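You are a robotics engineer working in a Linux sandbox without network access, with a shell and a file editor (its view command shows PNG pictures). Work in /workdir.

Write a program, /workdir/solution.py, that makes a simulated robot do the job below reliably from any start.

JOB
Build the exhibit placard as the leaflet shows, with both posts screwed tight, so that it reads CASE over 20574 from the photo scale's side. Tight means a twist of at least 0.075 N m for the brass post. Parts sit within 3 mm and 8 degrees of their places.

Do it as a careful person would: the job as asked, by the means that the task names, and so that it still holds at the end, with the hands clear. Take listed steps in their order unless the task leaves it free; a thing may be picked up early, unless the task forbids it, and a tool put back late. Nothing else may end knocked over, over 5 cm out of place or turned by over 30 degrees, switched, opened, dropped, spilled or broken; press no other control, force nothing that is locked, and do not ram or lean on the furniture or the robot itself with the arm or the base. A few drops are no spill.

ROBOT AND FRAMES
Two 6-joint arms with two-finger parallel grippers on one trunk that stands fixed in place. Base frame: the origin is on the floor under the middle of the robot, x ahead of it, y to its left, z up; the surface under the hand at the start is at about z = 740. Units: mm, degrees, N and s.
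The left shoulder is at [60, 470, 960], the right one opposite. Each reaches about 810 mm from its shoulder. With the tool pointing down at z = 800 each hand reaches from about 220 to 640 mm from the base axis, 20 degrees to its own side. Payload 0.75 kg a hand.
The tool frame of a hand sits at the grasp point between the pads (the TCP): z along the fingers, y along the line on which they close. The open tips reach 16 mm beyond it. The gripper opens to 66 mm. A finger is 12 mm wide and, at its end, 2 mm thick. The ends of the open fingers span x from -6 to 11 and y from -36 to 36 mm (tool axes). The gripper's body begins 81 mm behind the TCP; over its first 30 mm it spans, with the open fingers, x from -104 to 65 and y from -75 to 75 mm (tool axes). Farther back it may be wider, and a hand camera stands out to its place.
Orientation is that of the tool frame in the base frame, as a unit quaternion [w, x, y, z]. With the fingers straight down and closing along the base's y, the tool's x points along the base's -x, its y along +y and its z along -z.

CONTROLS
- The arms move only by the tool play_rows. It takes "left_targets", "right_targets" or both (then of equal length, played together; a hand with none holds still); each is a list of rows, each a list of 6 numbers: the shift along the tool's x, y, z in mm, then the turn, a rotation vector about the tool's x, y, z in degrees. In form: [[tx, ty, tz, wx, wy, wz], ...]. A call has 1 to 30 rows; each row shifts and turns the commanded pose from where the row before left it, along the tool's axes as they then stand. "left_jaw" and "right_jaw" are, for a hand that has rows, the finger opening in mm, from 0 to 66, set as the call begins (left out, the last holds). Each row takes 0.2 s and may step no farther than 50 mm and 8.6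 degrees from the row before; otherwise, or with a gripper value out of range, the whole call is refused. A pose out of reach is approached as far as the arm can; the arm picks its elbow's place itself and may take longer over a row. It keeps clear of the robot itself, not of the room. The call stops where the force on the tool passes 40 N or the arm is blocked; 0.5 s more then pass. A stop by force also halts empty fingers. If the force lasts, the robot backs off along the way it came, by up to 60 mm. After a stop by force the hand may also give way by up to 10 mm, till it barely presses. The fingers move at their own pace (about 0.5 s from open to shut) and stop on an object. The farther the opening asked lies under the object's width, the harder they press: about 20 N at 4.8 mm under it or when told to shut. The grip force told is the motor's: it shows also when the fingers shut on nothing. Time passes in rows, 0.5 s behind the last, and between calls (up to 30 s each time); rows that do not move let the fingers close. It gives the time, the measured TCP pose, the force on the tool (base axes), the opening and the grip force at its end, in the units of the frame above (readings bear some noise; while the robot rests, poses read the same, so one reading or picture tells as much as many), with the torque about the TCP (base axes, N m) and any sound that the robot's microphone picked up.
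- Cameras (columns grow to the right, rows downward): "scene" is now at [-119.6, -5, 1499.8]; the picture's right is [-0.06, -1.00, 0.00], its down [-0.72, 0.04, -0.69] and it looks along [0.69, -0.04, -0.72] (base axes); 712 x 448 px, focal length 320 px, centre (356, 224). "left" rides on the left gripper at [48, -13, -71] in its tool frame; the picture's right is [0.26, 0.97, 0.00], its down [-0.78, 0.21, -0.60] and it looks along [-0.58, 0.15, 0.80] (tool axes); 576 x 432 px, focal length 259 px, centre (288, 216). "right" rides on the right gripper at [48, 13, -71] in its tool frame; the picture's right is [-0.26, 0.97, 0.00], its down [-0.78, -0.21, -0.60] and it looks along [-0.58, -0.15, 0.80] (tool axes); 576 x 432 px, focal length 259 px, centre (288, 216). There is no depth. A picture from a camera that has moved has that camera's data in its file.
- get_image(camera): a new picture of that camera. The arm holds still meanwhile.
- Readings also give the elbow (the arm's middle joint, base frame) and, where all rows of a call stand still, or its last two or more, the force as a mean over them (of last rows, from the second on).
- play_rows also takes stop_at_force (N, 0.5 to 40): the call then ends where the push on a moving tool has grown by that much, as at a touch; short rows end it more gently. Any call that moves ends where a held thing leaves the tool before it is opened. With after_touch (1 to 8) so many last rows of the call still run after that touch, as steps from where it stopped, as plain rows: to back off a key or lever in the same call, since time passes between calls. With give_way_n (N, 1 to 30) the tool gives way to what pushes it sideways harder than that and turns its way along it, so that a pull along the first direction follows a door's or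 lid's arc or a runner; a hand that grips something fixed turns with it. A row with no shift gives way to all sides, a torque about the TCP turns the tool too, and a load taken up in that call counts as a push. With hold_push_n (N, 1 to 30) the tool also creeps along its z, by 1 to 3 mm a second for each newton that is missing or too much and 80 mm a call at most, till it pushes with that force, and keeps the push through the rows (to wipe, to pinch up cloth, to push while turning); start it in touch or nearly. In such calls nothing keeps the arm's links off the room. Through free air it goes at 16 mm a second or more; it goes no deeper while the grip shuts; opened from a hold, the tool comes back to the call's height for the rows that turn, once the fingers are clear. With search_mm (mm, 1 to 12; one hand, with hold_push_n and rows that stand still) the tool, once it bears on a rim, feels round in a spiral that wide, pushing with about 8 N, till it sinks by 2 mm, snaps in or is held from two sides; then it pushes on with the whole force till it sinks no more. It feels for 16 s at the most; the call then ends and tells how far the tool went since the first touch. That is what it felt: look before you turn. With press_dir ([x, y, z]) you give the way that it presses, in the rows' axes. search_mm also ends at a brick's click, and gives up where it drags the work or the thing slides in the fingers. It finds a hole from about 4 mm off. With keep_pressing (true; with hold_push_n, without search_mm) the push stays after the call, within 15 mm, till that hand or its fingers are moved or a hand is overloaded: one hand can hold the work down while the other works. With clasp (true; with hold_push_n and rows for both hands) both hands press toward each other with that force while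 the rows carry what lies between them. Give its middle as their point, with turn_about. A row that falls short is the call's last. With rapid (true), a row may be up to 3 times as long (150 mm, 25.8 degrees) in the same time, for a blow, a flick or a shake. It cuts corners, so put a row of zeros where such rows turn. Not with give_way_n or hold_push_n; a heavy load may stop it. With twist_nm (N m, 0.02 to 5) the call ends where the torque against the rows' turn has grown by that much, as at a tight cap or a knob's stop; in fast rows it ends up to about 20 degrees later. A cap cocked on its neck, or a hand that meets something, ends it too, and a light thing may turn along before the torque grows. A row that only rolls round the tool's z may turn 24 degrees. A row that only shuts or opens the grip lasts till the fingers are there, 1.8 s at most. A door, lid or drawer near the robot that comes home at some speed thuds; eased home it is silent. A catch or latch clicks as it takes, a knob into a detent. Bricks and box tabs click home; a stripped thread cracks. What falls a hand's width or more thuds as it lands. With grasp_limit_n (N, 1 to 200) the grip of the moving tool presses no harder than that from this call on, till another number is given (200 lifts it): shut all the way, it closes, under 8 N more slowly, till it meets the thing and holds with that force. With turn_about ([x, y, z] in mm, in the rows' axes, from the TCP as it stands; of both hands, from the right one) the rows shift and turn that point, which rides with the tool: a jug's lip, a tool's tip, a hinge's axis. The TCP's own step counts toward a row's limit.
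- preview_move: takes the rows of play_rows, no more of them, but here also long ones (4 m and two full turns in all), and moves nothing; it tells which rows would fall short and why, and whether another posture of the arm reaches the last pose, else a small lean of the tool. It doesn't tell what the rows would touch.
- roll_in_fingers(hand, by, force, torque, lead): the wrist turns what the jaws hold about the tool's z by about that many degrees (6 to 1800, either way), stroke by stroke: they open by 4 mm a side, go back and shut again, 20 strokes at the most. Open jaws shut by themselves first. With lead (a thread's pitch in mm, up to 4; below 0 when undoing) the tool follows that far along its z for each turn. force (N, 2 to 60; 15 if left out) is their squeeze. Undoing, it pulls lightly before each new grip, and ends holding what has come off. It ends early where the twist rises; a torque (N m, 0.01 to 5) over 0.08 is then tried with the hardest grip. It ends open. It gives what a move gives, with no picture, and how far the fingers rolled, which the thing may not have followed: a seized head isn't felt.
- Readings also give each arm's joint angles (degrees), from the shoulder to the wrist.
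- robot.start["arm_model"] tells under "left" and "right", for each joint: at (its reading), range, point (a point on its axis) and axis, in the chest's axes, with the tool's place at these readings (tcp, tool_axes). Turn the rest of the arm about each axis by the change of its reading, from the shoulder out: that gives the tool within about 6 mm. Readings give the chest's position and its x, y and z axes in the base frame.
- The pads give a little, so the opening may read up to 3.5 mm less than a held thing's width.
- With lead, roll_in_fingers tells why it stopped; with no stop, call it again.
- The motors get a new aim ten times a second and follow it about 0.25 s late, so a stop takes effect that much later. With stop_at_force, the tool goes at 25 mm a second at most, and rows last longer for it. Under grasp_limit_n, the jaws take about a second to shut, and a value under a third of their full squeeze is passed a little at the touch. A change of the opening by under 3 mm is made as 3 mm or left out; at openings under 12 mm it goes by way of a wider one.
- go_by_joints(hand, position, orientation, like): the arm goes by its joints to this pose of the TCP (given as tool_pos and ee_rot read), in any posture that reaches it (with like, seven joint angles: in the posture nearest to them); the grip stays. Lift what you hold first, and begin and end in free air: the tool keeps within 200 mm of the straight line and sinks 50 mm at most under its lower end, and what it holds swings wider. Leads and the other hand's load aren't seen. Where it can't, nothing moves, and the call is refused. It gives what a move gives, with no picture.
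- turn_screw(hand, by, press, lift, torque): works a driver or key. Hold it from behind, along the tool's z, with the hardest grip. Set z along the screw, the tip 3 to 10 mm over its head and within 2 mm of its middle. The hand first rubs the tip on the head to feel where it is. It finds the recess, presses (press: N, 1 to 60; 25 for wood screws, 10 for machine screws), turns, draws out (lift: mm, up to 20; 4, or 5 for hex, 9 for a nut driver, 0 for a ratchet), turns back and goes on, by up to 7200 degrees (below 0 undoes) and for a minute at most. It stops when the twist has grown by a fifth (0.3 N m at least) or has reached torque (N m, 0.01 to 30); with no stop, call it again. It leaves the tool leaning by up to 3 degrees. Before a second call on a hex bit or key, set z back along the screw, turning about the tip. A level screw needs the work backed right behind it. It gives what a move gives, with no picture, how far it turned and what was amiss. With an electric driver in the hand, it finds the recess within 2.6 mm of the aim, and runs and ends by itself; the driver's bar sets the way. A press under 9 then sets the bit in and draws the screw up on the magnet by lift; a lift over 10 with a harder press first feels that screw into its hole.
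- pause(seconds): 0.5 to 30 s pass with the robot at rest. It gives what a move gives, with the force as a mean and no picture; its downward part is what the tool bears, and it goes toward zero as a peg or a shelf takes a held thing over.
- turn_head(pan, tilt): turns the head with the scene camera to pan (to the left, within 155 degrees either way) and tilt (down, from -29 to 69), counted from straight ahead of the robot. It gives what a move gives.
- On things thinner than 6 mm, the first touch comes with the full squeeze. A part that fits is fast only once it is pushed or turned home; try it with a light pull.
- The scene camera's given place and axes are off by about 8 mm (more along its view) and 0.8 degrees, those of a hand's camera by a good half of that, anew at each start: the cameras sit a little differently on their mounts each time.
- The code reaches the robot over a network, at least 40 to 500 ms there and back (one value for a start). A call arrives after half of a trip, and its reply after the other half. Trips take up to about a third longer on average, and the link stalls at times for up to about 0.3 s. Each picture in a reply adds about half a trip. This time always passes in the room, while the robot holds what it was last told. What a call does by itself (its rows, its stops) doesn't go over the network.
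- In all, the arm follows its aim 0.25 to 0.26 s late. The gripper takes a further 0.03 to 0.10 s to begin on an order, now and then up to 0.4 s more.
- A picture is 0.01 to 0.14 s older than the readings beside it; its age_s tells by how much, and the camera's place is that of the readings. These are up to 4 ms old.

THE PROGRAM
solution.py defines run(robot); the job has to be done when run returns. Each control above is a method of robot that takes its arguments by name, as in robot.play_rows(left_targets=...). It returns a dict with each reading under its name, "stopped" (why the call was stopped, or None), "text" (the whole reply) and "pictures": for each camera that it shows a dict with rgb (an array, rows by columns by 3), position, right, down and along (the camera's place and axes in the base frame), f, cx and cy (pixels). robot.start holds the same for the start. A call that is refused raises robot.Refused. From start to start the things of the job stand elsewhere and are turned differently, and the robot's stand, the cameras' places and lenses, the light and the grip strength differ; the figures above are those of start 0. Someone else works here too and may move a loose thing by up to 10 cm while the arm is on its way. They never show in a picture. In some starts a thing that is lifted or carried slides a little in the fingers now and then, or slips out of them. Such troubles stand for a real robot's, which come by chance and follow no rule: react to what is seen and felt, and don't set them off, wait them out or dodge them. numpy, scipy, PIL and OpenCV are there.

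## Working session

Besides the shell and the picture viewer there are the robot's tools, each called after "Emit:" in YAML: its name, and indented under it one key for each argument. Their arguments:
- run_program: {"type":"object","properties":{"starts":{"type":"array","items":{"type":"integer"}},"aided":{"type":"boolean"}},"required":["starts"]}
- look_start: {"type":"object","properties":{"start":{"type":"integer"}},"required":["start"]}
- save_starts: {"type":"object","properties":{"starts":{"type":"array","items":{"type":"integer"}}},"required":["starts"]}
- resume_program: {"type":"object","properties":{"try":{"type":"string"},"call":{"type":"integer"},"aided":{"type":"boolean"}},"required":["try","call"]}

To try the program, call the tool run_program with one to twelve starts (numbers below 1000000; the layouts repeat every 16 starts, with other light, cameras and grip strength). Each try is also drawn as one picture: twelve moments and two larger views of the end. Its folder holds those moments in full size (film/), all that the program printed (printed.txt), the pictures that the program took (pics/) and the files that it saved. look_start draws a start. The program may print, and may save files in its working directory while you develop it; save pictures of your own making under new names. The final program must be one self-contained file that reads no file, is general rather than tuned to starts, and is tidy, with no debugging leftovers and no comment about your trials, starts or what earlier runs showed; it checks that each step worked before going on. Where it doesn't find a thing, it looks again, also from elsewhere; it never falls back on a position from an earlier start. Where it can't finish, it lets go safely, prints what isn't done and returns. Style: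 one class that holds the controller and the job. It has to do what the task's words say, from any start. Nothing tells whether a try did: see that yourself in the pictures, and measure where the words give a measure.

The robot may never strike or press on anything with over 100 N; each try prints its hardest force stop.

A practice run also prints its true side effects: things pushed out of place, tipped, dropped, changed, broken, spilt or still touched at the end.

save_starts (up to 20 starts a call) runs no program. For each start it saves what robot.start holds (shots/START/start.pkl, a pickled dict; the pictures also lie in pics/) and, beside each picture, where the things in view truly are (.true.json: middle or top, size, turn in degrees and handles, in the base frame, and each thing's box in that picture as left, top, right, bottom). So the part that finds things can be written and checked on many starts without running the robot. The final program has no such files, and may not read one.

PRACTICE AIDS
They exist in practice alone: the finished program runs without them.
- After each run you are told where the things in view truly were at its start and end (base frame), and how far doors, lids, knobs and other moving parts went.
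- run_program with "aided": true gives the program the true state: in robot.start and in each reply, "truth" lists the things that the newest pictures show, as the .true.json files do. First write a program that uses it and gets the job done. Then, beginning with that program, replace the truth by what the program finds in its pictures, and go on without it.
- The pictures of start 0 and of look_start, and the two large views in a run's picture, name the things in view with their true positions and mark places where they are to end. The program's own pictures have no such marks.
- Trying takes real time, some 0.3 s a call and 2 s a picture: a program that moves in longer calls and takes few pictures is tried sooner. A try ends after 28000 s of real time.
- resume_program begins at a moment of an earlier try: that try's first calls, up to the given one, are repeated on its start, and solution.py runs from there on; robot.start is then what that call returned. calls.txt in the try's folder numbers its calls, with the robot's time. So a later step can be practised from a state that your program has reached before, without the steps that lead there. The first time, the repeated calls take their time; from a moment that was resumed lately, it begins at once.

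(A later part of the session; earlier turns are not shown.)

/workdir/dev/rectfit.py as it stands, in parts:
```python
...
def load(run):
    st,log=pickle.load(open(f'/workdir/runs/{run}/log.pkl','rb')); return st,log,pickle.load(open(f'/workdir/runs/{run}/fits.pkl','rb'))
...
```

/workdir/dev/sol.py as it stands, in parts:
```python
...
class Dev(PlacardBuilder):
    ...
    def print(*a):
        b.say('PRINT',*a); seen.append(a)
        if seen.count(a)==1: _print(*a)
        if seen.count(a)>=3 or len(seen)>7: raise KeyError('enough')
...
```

```bash
cd /workdir && cat src/j_steps.py; cat dev/devlib.py dev/e12.py
```

```text
    # ------------------------------------------------------------ the steps

    @staticmethod
    def seat(parent, T, depth):
        """A place on a part; what goes there comes straight down into it by `depth`."""
        return Record(parent=parent, T=T, depth=depth, watchers=[])

    def bring(self, arm, seat):
        """Carries the held part to its seat. A bar hides that from the hand, so it halts short for a look."""
        self.park(self.other(arm))
        if arm.held.kind in BARS:
            self.travel(arm, self.over(arm, seat, seat.depth + HOVER + 8, (0, -60)))
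            self.check_hold(arm, seat)
        self.travel(arm, self.over(arm, seat, seat.depth + HOVER))
        self.check_hold(arm, seat)

    def insert(self, arm, seat):
        """Puts the held part into its seat, trying afresh whenever it lands on the rim."""
        part, aim = arm.held, np.zeros(2)
        self.bring(arm, seat)
        for attempt in range(14):
            if attempt == (0 if part.kind == "post" else 4):
                self.line(arm, self.over(arm, seat, seat.depth + 10))
                self.watch(arm, seat)
            scatter = self.rng.normal(size=2) * min(attempt // 3, 3) * .4
            if self.peck(arm, seat, aim + scatter) < min(seat.depth / 2, 3.5):
                return
            aim = np.clip(aim - .5 * (self.offset(part, seat)[:2] - scatter), -2, 2)
        self.line(arm, self.over(arm, seat, seat.depth + HOVER))
        raise Setback("the %s doesn't go into its place" % part.kind)

    def draw_forward(self, arm, seat):
        """Slides the scale's front edge up to the frame, so that its back edge has room to drop in."""
        for pull in (2.5, 4, 5.5):
            if self.offset(arm.held, seat)[1] > -.5:
                self.line(arm, self.over(arm, seat, -3, (0, -pull)), step=2, free=False)
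                self.check_hold(arm, seat)

    def tuck(self, scale, seat):
        """Wipes a scale that rests on the frame's back bar forward with the fingertips, till it drops in."""
        entry, around = self.entry(scale, seat), self.obstacles([], [scale])
        hold = min(self.holds(scale, entry, around, around), key=lambda hold: hold.give)
        arm, tool = hold.arm, pose((entry.T @ hold.spin @ hold.grip)[:3, :3]) @ shift(-4, 0, -17.5)

        def tips_at(y, z):
            return self.where(self.base) @ seat.T @ shift(0, y, z) @ tool

        self.park(self.other(arm))
        self.travel(arm, tips_at(-20, 70), OPEN)
        self.relocate(self.picture(arm), self.base)
        self.line(arm, tips_at(2, 26), jaw=0)
        self.settle(arm, tips_at(2, 24), within=1.2)
        for y, z in ((2, 13), (-7, 11), (-20, 70)):
            self.line(arm, tips_at(y, z), step=3, free=False)
        self.attach(scale, self.base, seat.T, [1.5, 1.5, 1.5, 6, 1, .6])

    def sits(self, part, seat):
        """Whether a part, as last measured, is home in its seat."""
        T = self.where(seat.parent) @ seat.T
        gaps = [abs(untwist(inv(T @ spin) @ self.where(part))) for spin in part.shape.spins]
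        gap = min(gaps, key=lambda gap: gap[5])
        height = self.offset(part, seat)[2] + gap[4] * RAD * part.shape.solid[1][0, 0] * .9
        return norm(gap[:2]) < 5 and height < (3 if part.kind in ("post", "scale") else 4.5) and gap[3:].max() < 8

    def confirm(self, part, seat, arm=None):
        """Checks that a part is in its seat: with the hand that just let it go, and if need be with more looks."""
        part.placed = bool(arm and self.track(self.picture(arm), part, .5)) and self.sits(part, seat)
        for side in (-130, -50):
            if part.placed:
                return
            view = self.look(self.middle(part), [part, self.base], part.shape.nearness, (30, 65),
                             [heading(self.where(self.base)) + side], 35)
            if view:
                self.relocate(view, self.base)
                self.loosen(part.link, [3, 3, 3, 5, 2, 2])
                part.found = self.track(view, part, .5) is not False
            part.placed = part.found and self.sits(part, seat)
        if not part.placed:
            part.turned = 0
            self.stand_at(part, self.where(part), [2, 2, 2, 3, 3, 3])
            raise Setback("the %s isn't in its place" % part.kind)

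    def put(self, part, seat):
        """Fetches a part and leaves it in its seat."""
        entry, part.placed = self.entry(part, seat), False
        arm = self.fetch(part, entry)
        if part.kind in TILES:
            place = part.place
            self.read_row(part.kind)
            if part.place != place or part.flip:
                raise Setback("the tile was misread")
        self.insert(arm, entry)
        if part.kind == "scale":
            self.draw_forward(arm, entry)
        self.let_go(arm, seat.parent)
        if part.kind == "scale":
            self.attach(part, seat.parent, seat.T, [1.5, 1.5, 1.5, 6, 1, .6])
        self.confirm(part, seat, arm)

    def plan_stroke(self, post, seat):
        """The arm, and its tool poses from the seat, for the longest stroke round a post with the least lean."""
        angles, around = np.arange(0, 720, 8), self.obstacles([], [post])
        for lean in (0, 4, 7, 10, 13, 16):
            options = []
            for arm, sign in itertools.product(self.arms.values(), (1, -1)):
                tools = shift(z=82) @ turn(Z, -angles) @ turn(Y, sign * lean) @ DOWN
                q = self.joints_for(arm, self.where(seat.parent) @ seat.T @ tools)
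                good = (joint_room(q) > 0) & (self.room(arm, q, 30, around, 10.) > 4)
                good[1:] &= abs(np.diff(q[:, 5])) < 90
                options += [(arm, tools[run[1:]]) for run in np.split(np.arange(len(angles)), np.flatnonzero(~good))]
            arm, tools = max(options, key=lambda option: len(option[1]))
            if len(tools) > 9:
                return arm, tools
        raise Setback("the post's top is out of reach")

    def wind(self, arm, seat, tools, width, **options):
        """One stroke of the fingers round a post. Gives the angle turned and the twist read, or None at a stop."""
        self.loosen(seat.parent.link, [.4, .4, 0, 0, 0, .15])
        self.relocate(self.picture(arm), seat.parent, .55)
        tools, zero = self.where(seat.parent) @ seat.T @ tools, arm.zero.value
        self.line(arm, tools[0], step=8)
        self.settle(arm, tools[0], np.zeros(3), within=.9, tries=3)
        self.relax(arm)
        self.set_jaw(arm, 0, 4)
        if abs(arm.gap - width) > 2.5:
            raise Setback("the fingers missed the post")
        # The stroke aims a little down, so that it never draws the post out of its thread.
        path = inverse(forward(arm.q + zero) @ inv(tools[0]) @ shift(z=-2) @ tools[1:]) - zero
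        done = self.follow(arm, path, rest=0, free=False, **options)
        torque = self.reading[arm.hand + "_ft_torque"][2] if done else None
        reached = norm(untwist(inv(tools) @ self.where(arm))[:, 3:]).argmin()
        self.set_jaw(arm, 30, 3)
        self.follow(arm, self.joints_for(arm, tools[reached::-1]), free=False)
        return reached * norm(untwist(inv(tools[0]) @ tools[1])[3:]), torque

    def screw(self, post, seat):
        """Runs an entered post down by its shaft, then tightens it by its collar, where the grip gives more twist."""
        arm, tools = self.plan_stroke(post, seat)
        self.park(self.other(arm))
        self.travel(arm, self.within_reach(arm, self.where(seat.parent) @ seat.T @ shift(z=72) @ tools[0]), 40)
        self.relocate(self.picture(arm), seat.parent, .55)
        self.line(arm, self.where(seat.parent) @ seat.T @ tools[0])
        running, torque = [], 0
        while post.turned < (1000 if torque is None else 2400):
            turned, torque = self.wind(arm, seat, tools, 11, twist_nm=.05)
            post.turned += max(turned, 50)
            running += [] if torque is None else [torque]
        tools = turn(Z, -np.arange(0, 41, 4)) @ shift(z=-30) @ tools[0] @ shift(-3)
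        twists = []
        while len(twists) < 3 or len(twists) < 7 and sorted(twists)[-2] < TIGHT:
            twists.append((self.wind(arm, seat, tools, 15.3)[1] or 0) - np.median(running or [0]))
        self.line(arm, self.within_reach(arm, shift(z=100) @ self.where(arm)))
        if sorted(twists)[-2] < TIGHT and post.failures < 3:
            post.turned = 900
            raise Setback("the post isn't tight yet")
        self.attach(post, seat.parent, seat.T @ shift(z=-THREAD), [.2, .2, 1, .3, .3, .1])
        post.twist = max(twists)

    def entry(self, part, seat):
        """Where a part is let go. The hand must lean away from the title, so the scale goes in by its front edge."""
        tilted = shift(0, -10, 0) @ turn(X, SCALE_ROLL) @ shift(0, 12, 0) if part.kind == "scale" else np.eye(4)
        return self.seat(seat.parent, seat.T @ tilted, seat.depth)

    def early_moves(self, tasks):
        """Yields holds that bring forward the parts which the growing placard would put out of reach."""
        for index, task in enumerate(tasks):
            before = [other for other in tasks[:index] if other.step < task.step]
            if task.part.kind == "post" or task.part.parent or not before:
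                continue
            built = [moved(self.where(other.seat.parent) @ other.seat.T, other.part.shape.solid) for other in before]
            later = joined([self.obstacles([], [other.part for other in before + [task]])] + built)
            seat = self.entry(task.part, task.seat)
            cost = min(hold.take for hold in self.holds(task.part, seat, later, later))
            try:
                hold = self.plan(task.part, seat, later=later) if cost > 6 else None
            except Setback:
                continue
            if hold and hold.take < cost - 1:
                yield task.part, hold

    def ease(self, task, but=None):
        """The least cost of taking a task's part and of giving it to its seat, were another part not there."""
        around = self.obstacles([], [task.part, but])
        holds = self.holds(task.part, self.entry(task.part, task.seat), around, around)
        return min(hold.take for hold in holds) + min(hold.give for hold in holds)

    def make_room(self, task, tasks):
        """Moves aside a loose part that keeps the hands from a task."""
        cost = self.ease(task)
        spots = np.array([self.middle(task.part), apply(self.where(task.seat.parent), task.seat.T[:3, 3])])
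        loose = [other for other in tasks if other is not task and not other.part.parent and other.part.kind != "post"]
        for other in loose if cost > AWKWARD else ():
            if norm(spots - self.middle(other.part)).min() < 260 and self.ease(task, but=other.part) < cost - 3:
                hold = self.plan(other.part, self.entry(other.part, other.seat), later=ROOM,
                                 avoid=(pose(place=spots), np.full((2, 3), 150.)))
                self.pick(other.part, hold)
                self.set_down(hold.arm, hold.station)
                return

    # ------------------------------------------------------------ the job

    def on_base(self, part):
        return apply(inv(self.where(self.base)), self.where(part)[:3, 3])

    def tasks(self):
        """The leaflet's steps, with each part's seat."""
        rail_foot, title_foot = PLATE + SHOULDER - 2 * THREAD, PLATE + POST - 2 * THREAD - SOCKET
        rail, title, scale = (self.every(kind)[0] for kind in BARS)

        def rightness(post):
            x, y, z = self.on_base(post)
            return x if norm([abs(x) - HOLE, y - ROW, z - PLATE]) < 15 else x / 1000

        posts = sorted(self.every("post"), key=rightness)
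        steps = [[(post, side * HOLE, ROW, PLATE - THREAD, THREAD) for post, side in zip(posts, (-1, 1))],
                 [(tile, PITCH * (tile.place - 2), ROW, PLATE - SLOT, SLOT) for tile in self.read_row("number")],
                 [(rail, 0, ROW, rail_foot, POST - SHOULDER)],
                 [(tile, PITCH * (tile.place - 1.5), ROW, rail_foot + 18 - SLOT, SLOT) for tile in self.read_row("letter")],
                 [(title, 0, ROW, title_foot, SOCKET)], [(scale, 0, FRAME, PLATE, 4)]]
        tasks = [Record(step=step, part=part, seat=self.seat(self.base, shift(x, y, z), depth))
                 for step, rows in enumerate(steps) for part, x, y, z, depth in rows]
        for task in tasks:
            if task.part.kind == "letter" and rail.placed:
                facing = turn(Z, 180 * (rail.link.value[0, 0] < 0))
                task.seat.parent, task.seat.T = rail, facing @ shift(0, -ROW, -rail_foot) @ task.seat.T
        return tasks

    def open_tasks(self):
        return [task for task in self.tasks() if not task.part.placed or task.part.kind == "post" and not task.part.twist]

    def do(self, part, seat):
        """Does what is still to be done for one part."""
        part.failures += 1
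        if not hasattr(part.parent, "hand") and self.sits(part, seat):
            self.attach(part, seat.parent, inv(self.where(seat.parent)) @ self.where(part), np.ones(6))
            self.confirm(part, seat)
        elif part.kind == "scale" and not part.parent and norm(self.on_base(part) - seat.T[:3, 3]) < 8:
            self.tuck(part, seat)
            self.confirm(part, seat)
        else:
            self.put(part, seat)
        if part.kind == "post":
            self.screw(part, seat)

    def work(self):
        """Does the open tasks, step by step. Within a step, one that is hard to get at waits for the others."""
        cleared = None
        while self.open_tasks():
            tasks = self.open_tasks()
            due = [task for task in tasks if task.step == tasks[0].step]
            begun = [task for task in due if hasattr(task.part.parent, "hand")]
            if begun:
                self.do(begun[0].part, begun[0].seat)
                continue
            for arm in self.arms.values():
                self.stow(arm)
            if due[0].step != cleared:
                cleared = due[0].step
                for part, hold in self.early_moves(tasks) if cleared in (0, 2, 3) else ():
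                    self.pick(part, hold)
                    self.set_down(hold.arm, hold.station)
            task = min(due, key=lambda task: (task.part.failures, max(self.ease(task), AWKWARD)))
            self.make_room(task, tasks)
            self.do(task.part, task.seat)

    def review(self):
        """Looks at the finished placard from the front. Gives what is amiss."""
        tasks = [task for task in self.tasks() if task.part.kind != "post"]
        verdicts = [set() for _ in tasks]
        for x in (-80, 80):
            near = [i for i, task in enumerate(tasks) if self.on_base(task.part)[0] * x > -800]
            view = self.look(apply(self.where(self.base), [x, 0, 70]), [tasks[i].part for i in near], (190, 240),
                             (25, 45), [heading(self.where(self.base)) - 90], 25)
            for i in near if view and self.relocate(view, self.base) else ():
                self.loosen(tasks[i].part.link, [1, 1, 1, 2, .3, .3])
                verdicts[i].add(self.track(view, tasks[i].part, .4))
        return ["a %s isn't seen in its place" % task.part.kind for task, verdict in zip(tasks, verdicts)
                if False in verdict and True not in verdict or not self.sits(task.part, task.seat)]

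    def recover(self):
        """After a setback, notes what has slipped out and draws the hands back."""
        self.upset, self.unseen = True, boxes()
        for arm in self.arms.values():
            part = arm.held
            if part and arm.gap < 6:
                self.attach(part, None, self.where(part), np.zeros(6))
                arm.held, part.found = None, False
            if arm.held:
                self.line(arm, self.within_reach(arm, shift(z=100) @ self.where(arm)))
            elif self.room(arm, arm.q[None], arm.gap)[0] < 20:
                self.set_jaw(arm, min(max(arm.gap + RELEASE, 30), OPEN))
                self.line(arm, self.within_reach(arm, self.where(arm) @ shift(z=-55)))

    def finish(self):
        """Sets down whatever is still held, and draws both hands clear."""
        for arm in self.arms.values():
            try:
                self.stow(arm)
                self.park(arm)
            except (Setback, self.robot.Refused) as trouble:
                print("The %s hand isn't clear: %s." % (arm.hand, trouble))

    def build(self):
        amiss = []
        for attempt in range(16):
            try:
                if attempt:
                    self.recover()
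                if not self.base.measured:
                    self.calibrate()
                self.survey()
                self.work()
                amiss = self.review()
                break
            except (Setback, self.robot.Refused) as trouble:
                print("Setback: %s." % trouble)
        amiss += ["the %s isn't fitted" % task.part.kind for task in self.open_tasks()]
        amiss += ["a post may not be tight" for post in self.every("post") if post.placed and post.twist < TIGHT]
        self.finish()
        print("Not done: %s." % "; ".join(amiss) if amiss else "The placard is built.")


def run(robot):
    PlacardBuilder(robot).build()
# ======== development only
import pickle,traceback,time,sys
np.set_printoptions(precision=2,suppress=True,linewidth=160)
KIND={'placard base':'base','letter rail':'rail','title bar':'title','photo scale':'scale','brass post':'post','number tile':'number','letter tile':'letter','tile block':'block','leaflet':'leaflet'}
class Logged:
    def __init__(s,robot): s.robot=robot; s.start=robot.start; s.Refused=robot.Refused; s.log=[]; s.notes=[]; s.n=0
    def __getattr__(s,name):
        f=getattr(s.robot,name)
        def g(**a):
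            try: r=f(**a)
            except s.Refused as e: s.log.append((name,a,{'refused':str(e)})); s.notes.append((len(s.log),'REFUSED %s %s'%(name,e))); raise
            s.log.append((name,a,r))
            if 'text' in r and name!='get_image':
                extra=[l for l in r['text'].split('\n') if l.strip() and not any(l.startswith(k) for k in ('stops so far','clock','left_','right_','chest','head','truth','left joints','right joints'))]
                if extra: s.notes.append((len(s.log),'   <%s> '%name+' | '.join(extra)[:400]))
            return r
        return g
class Dev(PlacardBuilder):
    def __init__(s,robot):
        super().__init__(Logged(robot)); s.fits=[]; s.these=[]; s.lastfit=None; s.t0=time.process_time(); s.glyphs=[]
        for i,p in enumerate(s.parts): p.number=i
    def say(s,*a): s.robot.notes.append((len(s.robot.log),' '.join(str(np.round(x,2)) if isinstance(x,(float,np.ndarray,np.floating)) else str(x) for x in a)))
    def picture(s,arm=None):
        v=super().picture(arm); v.n=len(s.robot.log); return v
    def match(s,view,T,edges,cover):
        f=super().match(view,T,edges,cover); s.lastfit=f; s.these.append(f)
        if f: s.fits.append(dict(n=view.n,uv=f.uv,agrees=f.agrees,share=f.share,T=T@twist(f.change),kind=getattr(s,'tracking',None),f=view.f,centre=view.centre))
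        return f
    def track(s,view,part,*a,**k):
        s.tracking=part.kind; s.these=[]; s.loosened=False
        r=super().track(view,part,*a,**k); s.tracking=None
        if r is not None: s.say('   track',view.arm.hand[0] if view.arm else 's',part.kind,part.number,r,'STRAYED' if s.loosened else '',*[('%.2f n%d s%.0f %s'%(f.share,f.count,f.surprise,np.round(f.change,1)) if f else '-') for f in s.these])
        if len(s.these)>1 and s.these[1] and not s.loosened and r: s.fits.pop()
        elif len(s.these)>1 and s.these[0] and s.these[1]: s.fits.pop(-2)
        return r
    def loosen(s,*a,**k): s.loosened=True; super().loosen(*a,**k)
    def dump(s):
        s.say('cpu',time.process_time()-s.t0,'clock',s.reading['clock'])
        pickle.dump((s.robot.start,s.robot.log),open('log.pkl','wb')); pickle.dump(s.fits,open('fits.pkl','wb')); pickle.dump(s.glyphs,open('glyphs.pkl','wb'))
        open('notes.txt','w').write(''.join('%d %s\n'%n for n in s.robot.notes))
    def dbg(s,view,tile,k,size,grey,likeness,contrast,weight): s.glyphs.append((getattr(view,'n',0),tile.number,k,size,grey,likeness,contrast,weight))
    def from_truth(s,truth,sig=(1,1,.2,.1,.1,1)):
        for t in truth:
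            k=KIND.get(t['name'])
            if k:
                p=[p for p in s.every(k) if not p.found][0]; p.found=p.measured=True
                s.attach(p,None,shift(t['centre'][0],t['centre'][1],t['foot_top_z'][0])@turn(Z,t['yaw']),(2,2,.5,2,2,.1) if k=='post' else sig)
    def of(s,kind): return [p for p in s.parts if p.kind==kind]
    def adopt(s,view,part,T):
        super().adopt(view,part,T); s.say('ADOPT',view.arm.hand[0] if view.arm else 's',part.kind,part.number,part.found,T[:3,3].round(),'%.0f %.0f'%(heading(T),tilt(T)),'merit %.2f fill %.2f'%s.merit,'share %.2f'%(s.lastfit.share if s.lastfit else 0))
    def plan(s,part,seat,*a,**k):
        h=super().plan(part,seat,*a,**k); s.say('PLAN',part.kind,part.number,h.arm.hand,'w',h.width,'pad',apply(h.grip,PAD).round(),'lean %.0f off %.0f'%(np.degrees(np.arctan2(h.grip[2,0],-h.grip[2,2])),norm(untwist(inv(h.grip)@h.approach)[3:])),'take %.1f give %.1f'%(h.take,h.give),'' if h.station is None else 'station %s %.0f %.0f'%(h.station[:3,3].round(),heading(h.station),tilt(h.station))); return h
    def check(s,truth):
        out=[]; B=[t for t in truth if t['name']=='placard base']; W=shift(*B[0]['centre'][:2],740)@turn(Z,B[0]['yaw'])@inv(s.where(s.base)) if B and s.base.found else np.eye(4)
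        for p in s.parts:
            if not p.found: out.append('no-'+p.kind); continue
            T=[t for t in truth if KIND.get(t['name'])==p.kind]
            if not T or p.kind=='leaflet': continue
            c=apply(W,s.middle(p))[:2]; t=min(T,key=lambda t:norm(c-t['centre'][:2])); d=norm(c-t['centre'][:2]); a=(heading(s.where(p))-t['yaw']+180)%360-180
            if p.kind not in TILES+('base',) or not p.measured: a=(a+90)%180-90
            if d>(6 if p.measured else 16) or abs(a)>(5 if p.measured else 30) and p.kind!='post': out.append('BAD-%s%d(%.0f,%.0f)'%(p.kind,p.number,d,a))
        return out
def guarded(robot,f):
    b=Dev(robot)
    try: f(b)
    except Exception: b.say(traceback.format_exc()); sys.stdout.write(traceback.format_exc()[-120:])
    finally: b.dump()
def status(b,arm,tag):
    r=b.reading; h=arm.hand
    b.say(tag,'t',r['clock'],'F',r[h+'_force'],'T',r[h+'_ft_torque'],'gap',arm.gap,r[h+'_grasp_force'])
def truth(b,name,near):
    T=[t for t in b.robot.log[-1][2].get('truth',[]) if t['name']==name]
    if T: t=min(T,key=lambda t:norm(np.array(t['centre'])-near)); b.say('   truth',{k:v for k,v in t.items() if k not in('box','name','size')})
def tr(b,part):
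    T=[t for t in b.robot.log[-1][2].get('truth',[]) if KIND.get(t['name'])==part.kind]
    if T:
        W=b.where(part); c=apply(W,part.shape.solid[0][0,:3,3]); t=min(T,key=lambda t:norm(np.array(t['centre'])-c)); b.say('   truth',t['centre'],'yaw',t['yaw'],'tilt',t['tilt'],t['foot_top_z'],'est',c,'%.0f %.0f'%(heading(W),tilt(W)))
def _peck(s,arm,seat,aim):
    h=PlacardBuilder.peck(s,arm,seat,aim); tr(s,arm.held); s.say('PECK',arm.held.kind,'aim',np.array(aim,float),'hover',s.hov[:3],'felt',s.felt[:3],'seen',s.offset(arm.held,seat),'F',arm.force); return h
def _lower(s,arm,seat,*a,**k):
    s.hov=s.offset(arm.held,seat); h=PlacardBuilder.lower(s,arm,seat,*a,**k); s.felt=s.offset(arm.held,seat); return h
Dev.peck=_peck; Dev.lower=_lower
def _peck(s,arm,seat,aim):
    s.hov=None; h=PlacardBuilder.peck(s,arm,seat,aim); tr(s,arm.held); s.say('PECK',arm.held.kind,'%.1f'%h,'aim',np.array(aim,float),'hover',s.hov[:3],'seen',s.offset(arm.held,seat),'F',arm.force); return h
def _lower(s,arm,seat,*a,**k):
    if s.hov is None: s.hov=s.offset(arm.held,seat)
    PlacardBuilder.lower(s,arm,seat,*a,**k)
Dev.peck=_peck; Dev.lower=_lower; Dev.hov=None
def _wind(s,arm,seat,tools,width,**o):
    n=len(s.robot.log); r=PlacardBuilder.wind(s,arm,seat,tools,width,**o); h=arm.hand
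    T=[t for c in s.robot.log[n:] for t in c[2].get('truth',[])]; P=apply(s.where(seat.parent)@seat.T,66*Z)
    y=[(t['yaw'],t['foot_top_z'][0]) for t in T if t['name']=='brass post' and norm(t['centre']-P)<20][:1]; B=[(t['centre'][:2],t['yaw']) for t in T if t['name']=='placard base'][:1]
    s.say('WIND',h,'n',len(tools),'%.0f %s'%r,'before',y,B)
    return r
Dev.wind=_wind
def _mark(name):
    def f(s,*a,**k):
        p=[x for x in a if hasattr(x,'kind')]
        s.say('>>',name,*[(x.kind,x.number) for x in p],'t=%.0f'%s.reading['clock']); r=getattr(PlacardBuilder,name)(s,*a,**k)
        if name in('put',): tr(s,p[0]); s.say('PUT',p[0].kind,s.offset(p[0],a[1]))
        if name=='screw': s.say('SCREWED',p[0].turned,'%.3f'%p[0].twist)
        if name=='survey': s.say('TILES',[(p.number,TEXT[p.kind][p.place],'%.2f'%p.sureness) for p in s.parts if p.kind in TILES])
        return r
    setattr(Dev,name,f)
for _n in('survey','put','screw','pick','set_down','review','recover','finish','confirm'): _mark(_n)
_print=print
def exp(b):
    global print
    seen=[]
    def print(*a):
        b.say('PRINT',*a); seen.append(a)
        if seen.count(a)==1: _print(*a)
        if seen.count(a)>=3 or len(seen)>7: raise KeyError('enough')
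    b.build()
def run(robot): guarded(robot,exp)
```

```bash
cd /workdir && cat dev/brief.sh dev/calls.py dev/show.py; ls runs | tail -12; grep -n "WIND\|PRINT\|SCREWED\|>> screw" runs/022_start20/notes.txt | cut -c1-200
```

```text
#!/bin/bash
# brief.sh RUN from to [width]
awk -v a=$2 -v b=$3 '$1>=a && $1<=b' runs/$1/notes.txt | cut -c1-${4:-170}
# python3 dev/calls.py RUN a b hand
import sys,pickle,numpy as np
np.set_printoptions(precision=1,suppress=True,linewidth=200)
st,log=pickle.load(open(f'/workdir/runs/{sys.argv[1]}/log.pkl','rb'))
for n in range(int(sys.argv[2]),min(int(sys.argv[3]),len(log))+1):
    name,a,r=log[n-1]
    if name!='play_rows': print(n,name,a if name!='go_by_joints' else '',r.get('refused','')); continue
    h='left' if 'left_targets' in a else 'right'; R=np.array(a[h+'_targets'])
    print(n,h[0],len(R),R.sum(0),a.get(h+'_jaw',''),'pos',np.array(r[h+'_tool_pos']),'q',np.delete(r[h+'_joint angles'],2),'F',np.array(r[h+'_force']),'gap',r[h+'_finger_gap'],r['stopped'] or '')
# python3 dev/show.py RUN n1,n2,.. | a-b  [cols] [scale]: pictures with their fits
import sys,pickle,numpy as np,cv2
run=sys.argv[1]; st,log=pickle.load(open(f'/workdir/runs/{run}/log.pkl','rb')); fits=pickle.load(open(f'/workdir/runs/{run}/fits.pkl','rb'))
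if '-' in sys.argv[2]: a,b=map(int,sys.argv[2].split('-')); ns=[n for n in range(a,min(b,len(log))+1) if log[n-1][0]=='get_image']
else: ns=list(map(int,sys.argv[2].split(',')))
cols=int(sys.argv[3]) if len(sys.argv)>3 else 3; k=float(sys.argv[4]) if len(sys.argv)>4 else 1; ims=[]
for n in ns:
    name,a,r=log[n-1]; im=cv2.resize(r['pictures'][a['camera']]['rgb'][:,:,::-1],None,fx=k,fy=k,interpolation=cv2.INTER_CUBIC)
    for f in fits:
        if f['n']==n and len(sys.argv)<6:
            for u,i in zip(((f['uv']+.5)*k-.5)[::1 if k>=1 else 2],f['agrees'][::1 if k>=1 else 2]): cv2.circle(im,tuple(np.round(u*8).astype(int).tolist()),4,(0,255,0) if i else (255,0,255),-1,cv2.LINE_AA,3)
    if a['camera']!='scene': im=np.ascontiguousarray(im[::-1,::-1])
    cv2.putText(im,f"{n} {a['camera']}",(4,14),0,.5,(0,255,255)); ims.append(im)
h=max(i.shape[0] for i in ims); w=max(i.shape[1] for i in ims); W=np.zeros((h*((len(ims)+cols-1)//cols),w*min(cols,len(ims)),3),np.uint8)
for i,im in enumerate(ims): W[i//cols*h:,i%cols*w:][:im.shape[0],:im.shape[1]]=im
cv2.imwrite('/workdir/v/a.png',W); print(ns)
021_start2
021_start3
021_start4
021_start5
022_start19
022_start20
022_start22
022_start23
022_start24
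022_start25
022_start26
022_start27
118:121 >> screw ('post', 6) t=260
121:137 WIND left n 41 320 0.05 before [(-79.0, 760.0)] [([527.0, 56.0], -92.0)]
123:149 WIND left n 41 320 0.05 before [(-39.0, 759.0)] [([527.0, 56.0], -92.0)]
125:161 WIND left n 41 320 0.08 before [(2.0, 758.0)] [([527.0, 56.0], -92.0)]
127:170 WIND left n 41 320 0.06 before [(46.0, 757.0)] [([527.0, 56.0], -92.0)]
129:181 WIND left n 41 320 0.19 before [(89.0, 757.0)] [([527.0, 56.0], -92.0)]
132:191 WIND left n 41 0 None before [(-79.0, 756.0)] [([527.0, 56.0], -92.0)]
134:200 WIND left n 11 40 0.16 before [(-79.0, 756.0)] [([527.0, 56.0], -92.0)]
136:210 WIND left n 11 40 0.18 before [(-79.0, 756.0)] [([527.0, 56.0], -92.0)]
138:218 WIND left n 11 40 0.2 before [(-79.0, 756.0)] [([527.0, 56.0], -92.0)]
139:219 SCREWED 1650.0 0.140
176:270 >> screw ('post', 7) t=572
179:283 WIND right n 10 72 0.1 before [(-150.0, 760.0)] [([527.0, 56.0], -92.0)]
181:293 WIND right n 10 72 0.11 before [(135.0, 760.0)] [([527.0, 56.0], -92.0)]
183:302 WIND right n 10 72 0.06 before [(62.0, 760.0)] [([527.0, 56.0], -92.0)]
185:312 WIND right n 10 72 0.06 before [(-9.0, 759.0)] [([527.0, 56.0], -92.0)]
187:320 WIND right n 10 72 0.07 before [(-79.0, 759.0)] [([527.0, 56.0], -92.0)]
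189:328 WIND right n 10 72 0.07 before [(-150.0, 759.0)] [([527.0, 55.0], -92.0)]
191:336 WIND right n 10 72 0.03 before [(138.0, 759.0)] [([526.0, 55.0], -92.0)]
193:345 WIND right n 10 72 0.05 before [(64.0, 759.0)] [([526.0, 55.0], -92.0)]
195:354 WIND right n 10 72 0.06 before [(-8.0, 758.0)] [([526.0, 55.0], -92.0)]
197:361 WIND right n 10 72 0.08 before [(-79.0, 758.0)] [([526.0, 55.0], -92.0)]
199:371 WIND right n 10 72 0.07 before [(-149.0, 758.0)] [([526.0, 55.0], -92.0)]
201:378 WIND right n 10 72 0.05 before [(140.0, 758.0)] [([526.0, 55.0], -93.0)]
203:388 WIND right n 10 72 0.06 before [(67.0, 758.0)] [([526.0, 55.0], -93.0)]
205:396 WIND right n 10 72 0.06 before [(-5.0, 758.0)] [([526.0, 55.0], -92.0)]
207:406 WIND right n 10 72 0.08 before [(-76.0, 757.0)] [([526.0, 55.0], -92.0)]
209:416 WIND right n 10 72 0.06 before [(-146.0, 757.0)] [([526.0, 55.0], -92.0)]
211:424 WIND right n 10 72 0.07 before [(142.0, 757.0)] [([526.0, 55.0], -93.0)]
213:434 WIND right n 10 72 0.11 before [(71.0, 757.0)] [([526.0, 55.0], -93.0)]
215:443 WIND right n 10 72 0.04 before [(-4.0, 757.0)] [([525.0, 55.0], -93.0)]
218:453 WIND right n 10 72 None before [(-76.0, 756.0)] [([525.0, 55.0], -93.0)]
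220:463 WIND right n 11 40 0.23 before [(-141.0, 756.0)] [([525.0, 55.0], -93.0)]
222:473 WIND right n 11 40 0.22 before [(-151.0, 756.0)] [([525.0, 55.0], -93.0)]
224:480 PRINT Setback: the fingers missed the post.
246:488 >> screw ('post', 7) t=930
250:502 WIND right n 12 0 None before [(-151.0, 756.0)] [([525.0, 54.0], -93.0)]
252:509 PRINT Setback: the fingers missed the post.
274:517 >> screw ('post', 7) t=981
278:527 WIND right n 12 0 None before [(-150.0, 756.0)] [([526.0, 54.0], -93.0)]
280:537 WIND right n 11 40 0.07 before [(-151.0, 756.0)] [([526.0, 54.0], -93.0)]
282:547 WIND right n 11 40 0.15 before [(-152.0, 756.0)] [([524.0, 53.0], -94.0)]
284:554 PRINT Setback: the fingers missed the post.
```

```bash
cd /workdir && python3 dev/calls.py 022_start20 453 481 | cut -c1-230; dev/brief.sh 022_start20 453 481 220
```

```text
453 r 11 [ -2.4   2.7  -0.6 -13.6   1.1 -67.5]  pos [540.6 -83.4 853.6] q [ 36.1  58.7  34.4   8.7  78.5 -36.3] F [-9.3 -6.2 -0.2] gap 30.2 
454 get_image {'camera': 'right'} 
455 r 7 [ 3.6  3.6 33.7 -0.2  0.6 -0.1]  pos [541.7 -80.9 823. ] q [ 36.2  61.3  35.1   8.7  75.4 -36.6] F [-1.6 -1.8  1.6] gap 30.2 
456 r 2 [ 3.4  2.2  7.5 -0.2  0.9  0.4]  pos [540.  -81.3 816.3] q [ 36.4  61.7  35.5   8.3  75.1 -36.3] F [-0.8 -1.9  1.8] gap 30.2 
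457 r 2 [ 1.3  0.5  1.8 -0.   0.3 -0. ]  pos [540.7 -80.7 814.9] q [ 36.5  61.3  36.6   8.1  73.8 -36.3] F [7.7 4.7 5.4] gap 30.2 
458 r 2 [-3.9 -1.2 -7.3  0.3 -0.5 -0.2]  pos [538.6 -81.7 818.2] q [ 36.5  61.8  34.9   8.1  76.1 -36.1] F [-9.4 -6.7  0.4] gap 30.2 
459 r 2 [-0.6 -1.4 -8.7  0.1 -0.3 -0. ]  pos [538.9 -82.2 815.2] q [ 36.5  61.5  36.    8.   75.1 -36.1] F [10.4  8.  -0.8] gap 30.2 
460 r 4 [0. 0. 0. 0. 0. 0.] 0.0 pos [539.3 -82.7 815.4] q [ 36.4  61.5  36.    8.   75.1 -36.2] F [-1.1 -0.3 -0.7] gap 15.1 
461 r 10 [-1.2 -1.9 -1.9  7.6 -1.  39.4]  pos [540.  -84.4 814.5] q [38.5 58.6 41.8  0.9 70.   6.5] F [5.2 2.6 0.2] gap 15.1 
462 r 3 [0. 0. 0. 0. 0. 0.] 30.0 pos [539.8 -84.  814.9] q [38.5 58.6 41.8  1.  70.   7. ] F [-0.2  0.5 -2.1] gap 29.9 
463 r 12 [  3.6  -2.   14.4  -7.    1.5 -39.6]  pos [538.4 -80.4 815.2] q [ 36.7  61.8  35.5   7.8  75.2 -36.1] F [-9.  -6.3  1. ] gap 29.9 
464 get_image {'camera': 'right'} 
465 r 2 [ 3.   1.2  3.6 -0.4  0.4  0.1]  pos [538.7 -79.4 815.2] q [ 36.6  61.8  35.6   8.5  74.9 -36.4] F [4.9 4.3 7.4] gap 29.9 
466 r 2 [ 1.5 -2.3 -0.3  0.4  0.2  0. ]  pos [538.8 -79.8 815.2] q [ 36.6  61.7  35.6   8.3  74.9 -36.4] F [-0.6  1.2  4.6] gap 29.9 
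467 r 2 [ 0.6 -1.3 -0.5 -0.  -0.1  0.2]  pos [538.5 -80.  815.2] q [ 36.6  61.7  35.6   8.2  75.1 -36.5] F [-6.7 -2.6  3.3] gap 29.9 
468 r 2 [ 0.7 -1.9 -0.2  0.1 -0.1  0.1]  pos [538.8 -80.1 815.1] q [ 36.6  61.8  35.6   8.2  75.  -36.6] F [-6.4 -2.9  3. ] gap 29.9 
469 r 2 [ -7.8   0.2 -12.6   0.7  -1.3  -0.2]  pos [543.  -83.3 815.4] q [ 36.2  61.8  35.6   8.   74.6 -36.6] F [ 7.4  6.1 -0.2] gap 29.9 
470 r 4 [0. 0. 0. 0. 0. 0.] 0.0 pos [540.5 -82.2 815.1] q [ 36.3  61.7  35.6   8.2  75.  -36.6] F [-2.1 -0.6 -0.9] gap 15.1 
471 r 10 [-1.1 -3.1 -4.9  7.4 -0.9 39.6]  pos [542.3 -83.7 814.4] q [38.4 58.9 41.2  0.9 69.8  6.7] F [-2.2 -0.4 -2.9] gap 15.1 
472 r 3 [0. 0. 0. 0. 0. 0.] 30.0 pos [542.8 -83.6 815.7] q [38.4 58.7 41.4  0.8 69.6  6.8] F [ 2.1  0.9 -1.5] gap 29.9 
473 r 12 [  5.   -1.9  13.9  -6.8   1.8 -39.3]  pos [544.1 -86.2 815. ] q [ 36.   61.7  35.8   7.8  74.8 -36.2] F [-8.3 -6.7  0.7] gap 29.9 
474 get_image {'camera': 'right'} 
475 r 2 [-2.6  3.2  0.7 -0.1 -0.1 -0.7]  pos [544.3 -85.7 815.1] q [ 36.   61.8  35.4   8.   74.9 -36.5] F [-7.2 -4.3  0.7] gap 29.9 
476 r 2 [ 1.3  5.5  4.7 -0.6  0.6 -0.4]  pos [544.1 -85.6 815.1] q [ 36.   62.   35.    8.   75.2 -36.6] F [-4.5 -5.   2.5] gap 29.9 
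477 r 2 [-3.3  2.8  0.6  0.1 -0.3 -0.3]  pos [544.5 -83.2 815.4] q [ 36.1  62.1  35.    8.   74.8 -36.6] F [-0.3 -0.3  4.5] gap 29.9 
478 r 2 [ -9.   -0.3 -19.6   1.1  -1.6  -0.5]  pos [541.5 -77.4 819.2] q [ 36.7  62.1  34.3   8.1  75.2 -37. ] F [ 9.6  6.6 -1.1] gap 29.9 
479 r 2 [-1.9 -4.2  0.4  0.4 -0.4  0.2]  pos [542.8 -76.3 820.1] q [ 36.7  62.   34.2   8.1  74.9 -37. ] F [-2.5 -1.3 -2.4] gap 29.9 
480 r 4 [0. 0. 0. 0. 0. 0.] 0.0 pos [542.4 -73.  823.2] q [ 36.9  62.3  33.1   8.2  75.4 -37. ] F [-6.2 -5.  -0.4] gap 7.2 
481 r 3 [0. 0. 0. 0. 0. 0.] 30.0 pos [543.4 -72.4 823.2] q [ 36.9  62.3  33.1   8.1  75.  -37. ] F [ 6.   4.8 -0.2] gap 30.2 
453 WIND right n 10 72 None before [(-76.0, 756.0)] [([525.0, 55.0], -93.0)]
454    track r base 0 True  0.85 n134 s0 [ 0.3 -0.3 -0.  -0.  -0.   0. ] 0.85 n134 s0 [ 0.3 -0.2 -0.1  0.  -0.  -0. ]
463 WIND right n 11 40 0.23 before [(-141.0, 756.0)] [([525.0, 55.0], -93.0)]
464    track r base 0 True  0.87 n125 s0 [ 0.1 -0.1  0.4 -0.   0.1  0. ] 0.87 n125 s0 [ 0.1 -0.1  0.4 -0.1  0.1  0.1]
473 WIND right n 11 40 0.22 before [(-151.0, 756.0)] [([525.0, 55.0], -93.0)]
474    track r base 0 True  0.86 n86 s1 [0.  0.4 0.1 0.1 0.1 0.3] 0.85 n84 s0 [0.  0.3 0.3 0.  0.2 0.3]
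480 PRINT Setback: the fingers missed the post.
480 >> recover t=908
```

```bash
cd /workdir && grep -n "PRINT\|SCREWED\|>> \|TILES\|PLAN\|PUT\|ADOPT" runs/022_start22/notes.txt | cut -d: -f2- | cut -c1-170 | grep -v "confirm\|>> pick"
```

```text
19 >> survey t=39
22 ADOPT s base 0 True [428. -60. 740.] -86 0 merit 0.76 fill 0.00 share 0.98
22 ADOPT s leaflet 1 True [692. -11. 740.] -86 0 merit 0.83 fill 0.00 share 0.82
22 ADOPT s rail 2 True [295. -43. 740.] -95 0 merit 0.89 fill 0.00 share 0.96
22 ADOPT s title 3 True [ 602. -196.  740.] -78 0 merit 0.89 fill 0.00 share 0.99
22 ADOPT s scale 4 True [ 271. -356.  740.] 98 0 merit 0.85 fill 0.00 share 0.94
22 ADOPT s block 5 True [445. 255. 740.] -89 0 merit 0.72 fill 0.00 share 0.90
22 ADOPT s post 6 True [ 409. -395.  746.] 104 0 merit 0.79 fill 0.00 share 0.83
22 ADOPT s post 7 True [ 395. -337.  746.] 104 0 merit 0.79 fill 0.00 share 0.93
22 ADOPT s letter 8 True [299. 407. 740.] 69 0 merit 0.96 fill 0.00 share 0.99
22 ADOPT s letter 9 True [279. 220. 740.] -129 0 merit 0.95 fill 0.00 share 0.83
22 ADOPT s letter 10 True [335. 147. 740.] -177 0 merit 0.95 fill 0.00 share 0.88
22 ADOPT s letter 11 True [685. 312. 740.] 75 0 merit 0.96 fill 0.00 share 0.87
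22 ADOPT s number 12 True [288. 280. 740.] 104 0 merit 0.94 fill 0.00 share 0.98
22 ADOPT s number 13 True [611. 372. 740.] -17 0 merit 0.92 fill 0.00 share 0.99
22 ADOPT s number 14 True [431. 402. 740.] -114 0 merit 0.93 fill 0.00 share 0.97
22 ADOPT s number 15 True [366. 409. 740.] 173 0 merit 0.91 fill 0.00 share 1.00
22 ADOPT s number 16 True [311. 333. 740.] -34 0 merit 0.88 fill 0.00 share 0.99
59 TILES [(8, 'S', '0.51'), (9, 'A', '0.71'), (10, 'C', '0.84'), (11, 'E', '0.38'), (12, '0', '0.48'), (13, '7', '0.35'), (14, '4', '0.24'), (15, '5', '0.35'), (16, '2', 
59 >> put ('post', 7) t=169
59 PLAN post 7 right w 16 pad [ 0.  0. 45.] lean -30 off 0 take 1.8 give 0.7 
93 PUT post [  0.2   -0.39  -1.41   0.38   0.15 -89.93]
93 >> screw ('post', 7) t=239
235 PRINT Setback: the post isn't tight yet.
235 >> recover t=644
237 >> survey t=649
241 TILES [(8, 'S', '0.51'), (9, 'A', '0.71'), (10, 'C', '0.84'), (11, 'E', '0.38'), (12, '0', '0.48'), (13, '7', '0.35'), (14, '4', '0.24'), (15, '5', '0.35'), (16, '2',
241 >> put ('post', 6) t=659
241 PLAN post 6 right w 16 pad [ 0.  0. 45.] lean -30 off 0 take 1.7 give 0.4 
274 PUT post [   0.68    0.36   -1.87    0.19    0.09 -179.79]
274 >> screw ('post', 6) t=729
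363 SCREWED 1448.0 0.180
366 >> screw ('post', 7) t=992
419 SCREWED 1000 0.200
419 >> put ('number', 16) t=1110
419 PLAN number 16 left w 12 pad [ 0.  0. 38.] lean -0 off 0 take 0.3 give inf station [263. 133. 740.] -114 0
429 >> set_down t=1132
437 PLAN number 16 right w 12 pad [ 0.  0. 38.] lean -30 off 0 take 0.4 give 0.8 
474 PUT number [-0.96  0.26  0.4   0.02  0.65 -0.02]
474 >> put ('number', 12) t=1224
474 PLAN number 12 left w 12 pad [ 0.  0. 38.] lean -10 off 0 take 0.0 give 2.2 
484 PRINT Setback: the tile was misread.
484 >> recover t=1250
485 >> survey t=1254
488 TILES [(8, 'S', '0.51'), (9, 'A', '0.71'), (10, 'C', '0.84'), (11, 'E', '0.38'), (12, '0', '0.02'), (13, '7', '0.35'), (14, '4', '0.24'), (15, '5', '0.35'), (16, '2',
488 >> put ('number', 12) t=1263
488 PLAN number 12 left w 12 pad [ 1. -0. 39.] lean -10 off 0 take 0.0 give inf station [347. 486. 740.] -111 0
488 >> set_down t=1263
495 PLAN number 12 left w 12 pad [ 0.  0. 38.] lean -10 off 0 take 0.0 give 2.1 
534 PUT number [ 0.41  0.62  0.59 -0.14 -0.19  0.15]
534 >> put ('number', 15) t=1353
534 PLAN number 15 left w 12 pad [ 0.  0. 38.] lean -0 off 0 take 0.0 give inf station [252.  83. 740.] -79 0
542 >> set_down t=1372
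549 PLAN number 15 right w 12 pad [ 0.  0. 38.] lean -10 off 0 take 0.0 give 0.0 
576 PUT number [-0.39  0.01  0.11 -0.14 -0.15 -0.37]
576 >> put ('number', 13) t=1442
576 PLAN number 13 left w 12 pad [ 0.  0. 38.] lean -0 off 0 take 0.0 give inf station [340. -18. 740.] 86 0
586 >> set_down t=1467
594 PLAN number 13 right w 12 pad [ 0.  0. 38.] lean -0 off 0 take 0.0 give 0.1 
622 PUT number [ 0.9  -0.4  -0.14 -0.25 -0.27  0.03]
622 >> put ('number', 14) t=1553
622 PLAN number 14 left w 12 pad [ 0.  0. 38.] lean -0 off 0 take 0.0 give inf station [266.  91. 740.] 84 0
632 >> set_down t=1578
639 PLAN number 14 right w 12 pad [ 0.  0. 38.] lean -20 off 0 take 0.2 give 0.6 
670 PUT number [-0.51  0.6  -0.37  0.07  0.13  0.04]
670 >> put ('rail', 2) t=1662
670 PLAN rail 2 right w 24 pad [ 0.  0. 15.] lean -14 off 0 take 1.2 give 0.1 
721 PUT rail [ 1.04 -0.59  1.2   0.28 -0.05  0.14]
721 >> put ('letter', 10) t=1752
721 PLAN letter 10 left w 12 pad [ 0.  0. 38.] lean -10 off 0 take 0.0 give 0.2 
749 PUT letter [ 0.68  0.47  0.26  0.29 -1.86  0.76]
749 >> put ('letter', 9) t=1807
749 PLAN letter 9 left w 12 pad [ 0.  0. 38.] lean -20 off 0 take 0.2 give 1.0 
800 PUT letter [ 0.96  0.76 -0.01  0.09 -1.23  0.86]
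800 >> put ('letter', 8) t=1899
800 PLAN letter 8 left w 12 pad [ 0.  0. 38.] lean -40 off 0 take 0.9 give 1.9 
888 PUT letter [ 0.7   0.71  0.69 -0.22 -0.62  1.12]
888 >> put ('letter', 11) t=2055
888 PLAN letter 11 left w 40 pad [ 0.  4. 44.] lean -30 off 0 take 1.9 give inf station [320.  16. 740.] 92 0
897 >> set_down t=2079
899 PRINT Setback: the left arm was stopped on its way.
899 >> recover t=2089
899 >> survey t=2089
902 ADOPT s letter 11 True [369.   7. 746.] -85 90 merit 0.96 fill 0.00 share 1.00
912 TILES [(8, 'S', '0.52'), (9, 'A', '1.48'), (10, 'C', '1.22'), (11, 'E', '0.10'), (12, '0', '0.48'), (13, '7', '1.94'), (14, '4', '1.05'), (15, '5', '1.38'), (16, '2',
912 >> put ('letter', 11) t=2122
912 PRINT Setback: no grip on the letter can be reached.
912 >> recover t=2122
912 >> survey t=2122
925 TILES [(8, 'S', '0.52'), (9, 'A', '1.48'), (10, 'C', '1.22'), (11, 'E', '0.10'), (12, '0', '0.48'), (13, '7', '1.94'), (14, '4', '1.05'), (15, '5', '1.38'), (16, '2',
925 >> put ('letter', 11) t=2156
925 PRINT Setback: no grip on the letter can be reached.
925 >> recover t=2156
925 >> survey t=2156
937 TILES [(8, 'S', '0.52'), (9, 'A', '1.48'), (10, 'C', '1.22'), (11, 'E', '0.10'), (12, '0', '0.48'), (13, '7', '1.94'), (14, '4', '1.05'), (15, '5', '1.38'), (16, '2',
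937 >> put ('letter', 11) t=2191
937 PRINT Setback: no grip on the letter can be reached.
    h=super().plan(part,seat,*a,**k); s.say('PLAN',part.kind,part.number,h.arm.hand,'w',h.width,'pad',apply(h.grip,PAD).round(),'lean %.0f off %.0f'%(np.degrees(np.arctan
```

```bash
cd /workdir && dev/brief.sh 022_start22 474 500 200; python3 - <<'E'
import pickle,numpy as np,cv2
np.set_printoptions(precision=2,suppress=True,linewidth=200)
g=pickle.load(open('runs/022_start22/glyphs.pkl','rb'))
ims=[]
for n,num,k,size,grey,l,c,w in g:
    if num==12 and k<2:
        print(n,k,size,l,'c %.2f w %.2f'%(c,w))
        im=cv2.resize(np.clip((grey-grey.min())/(np.ptp(grey)+1e-6)*255,0,255).astype(np.uint8),None,fx=4,fy=4); cv2.putText(im,f'{n} {k}',(2,12),0,.45,0); ims.append(im)
while len(ims)%10: ims.append(ims[0]*0)
cv2.imwrite('v/a.png',np.vstack([np.hstack(ims[i:i+10]) for i in range(0,len(ims),10)]))
E
```

```text
474    track r number 16 True  1.00 n56 s0 [ 0.6 -0.7  0.5  0.1  0.   0.2]
474    truth [448.0, 45.0, 777.0] yaw -83.0 tilt 0 [752.0, 802.0] est [446.92  41.5  777.39] -83 1
474 PUT number [-0.96  0.26  0.4   0.02  0.65 -0.02]
474 >> put ('number', 12) t=1224
474 PLAN number 12 left w 12 pad [ 0.  0. 38.] lean -10 off 0 take 0.0 give 2.2 
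474 >> pick ('number', 12) t=1224
478    track l number 12 True  1.00 n90 s1 [-1.  -0.2  0.3  0.1  0.  -0.1]
480    track l number 12 True  1.00 n90 s0 [-0.1 -0.2 -0.3  0.  -0.   0. ]
484    track l number 12 True  0.98 n59 s0 [-0.1 -0.1 -0.1  0.2 -0.  -0.1]
484 PRINT Setback: the tile was misread.
484 >> recover t=1250
485 >> survey t=1254
488    track s base 0 True  0.96 n486 s1 [ 0.5  0.2  0.1 -0.3 -0.   0. ]
488    track s leaflet 1 True  0.82 n154 s1 [-0.1 -1.1  1.5  0.  -0.1  0. ]
488    track s rail 2 True  0.97 n330 s0 [ 0.1  0.2 -0.4  0.1  0.   0. ]
488    track s title 3 True  0.99 n333 s0 [ 0.3  0.7 -0.4  0.1  0.1  0.1]
488    track s scale 4 True  0.95 n258 s0 [-0.1 -0.5 -0.2  0.  -0.1 -0. ]
488    track s block 5 True  0.89 n272 s0 [-0.   0.1 -0.1  0.1 -0.1  0. ]
488    track s letter 8 True  0.97 n87 s0 [ 1.  -0.6 -1.5  0.  -0.  -0.2]
488    track s letter 9 True  0.74 n67 s0 [-0.3 -0.2 -0.7 -0.  -0.  -0.1]
488    track s letter 10 True  0.81 n73 s1 [ 0.6  0.5 -0.6 -0.   0.   0.3]
488    track s letter 11 True  0.82 n74 s0 [ 0.7 -1.9 -2.  -0.  -0.  -0.1]
488    track s number 13 True  1.00 n90 s1 [ 2.5  1.4 -2.4  0.1  0.1  0.2]
488    track s number 14 True  0.97 n87 s0 [ 0.5 -0.1 -0.3  0.   0.  -0.1]
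488    track s number 15 True  1.00 n90 s0 [ 1.3  1.3 -2.4  0.1  0.   0.1]
488 TILES [(8, 'S', '0.51'), (9, 'A', '0.71'), (10, 'C', '0.84'), (11, 'E', '0.38'), (12, '0', '0.02'), (13, '7', '0.35'), (14, '4', '0.24'), (15, '5', '0.35'), (16, '2', '1.60')]
488 >> put ('number', 12) t=1263
488 PLAN number 12 left w 12 pad [ 1. -0. 39.] lean -10 off 0 take 0.0 give inf station [347. 486. 740.] -111 0
488 >> set_down t=1263
490    track l number 12 True  1.00 n60 s0 [ 0.   0.   0.1  0.  -0.   0.1]
495 PLAN number 12 left w 12 pad [ 0.  0. 38.] lean -10 off 0 take 0.0 give 2.1 
495 >> pick ('number', 12) t=1281
498    track l number 12 True  1.00 n90 s1 [-0.5 -0.5  0.9 -0.1 -0.1  0.2]
500    track l number 12 True  1.00 n90 s0 [-0.1  0.2  0.2  0.  -0.1 -0. ]
44 0 29 [0.48 0.93 0.64 0.39 0.3 ] c 1.47 w 1.00
44 0 8.6 [0.42 0.92 0.61 0.38 0.27] c 1.28 w 0.70
44 1 8.6 [0.41 0.92 0.63 0.36 0.29] c 1.28 w 0.69
478 0 8.6 [0.47 0.95 0.66 0.4  0.29] c 1.06 w 0.71
478 1 8.6 [0.46 0.95 0.66 0.41 0.28] c 1.06 w 0.71
480 0 8.6 [0.51 0.95 0.67 0.38 0.28] c 1.07 w 0.99
480 1 8.6 [0.5  0.95 0.68 0.42 0.27] c 1.07 w 1.00
484 1 8.6 [0.51 0.94 0.68 0.4  0.2 ] c 0.86 w 1.00
490 0 8.6 [0.54 0.92 0.66 0.38 0.21] c 1.17 w 1.00
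498 0 8.6 [0.46 0.92 0.65 0.36 0.25] c 1.05 w 0.71
498 1 8.6 [0.46 0.92 0.62 0.42 0.32] c 1.05 w 0.72
500 0 8.6 [0.47 0.93 0.66 0.39 0.27] c 1.35 w 0.96
500 1 8.6 [0.48 0.93 0.66 0.41 0.32] c 1.35 w 0.96
534 0 8.6 [0.45 0.91 0.62 0.39 0.27] c 1.14 w 0.83
534 1 8.6 [0.46 0.91 0.63 0.41 0.3 ] c 1.14 w 0.83
```

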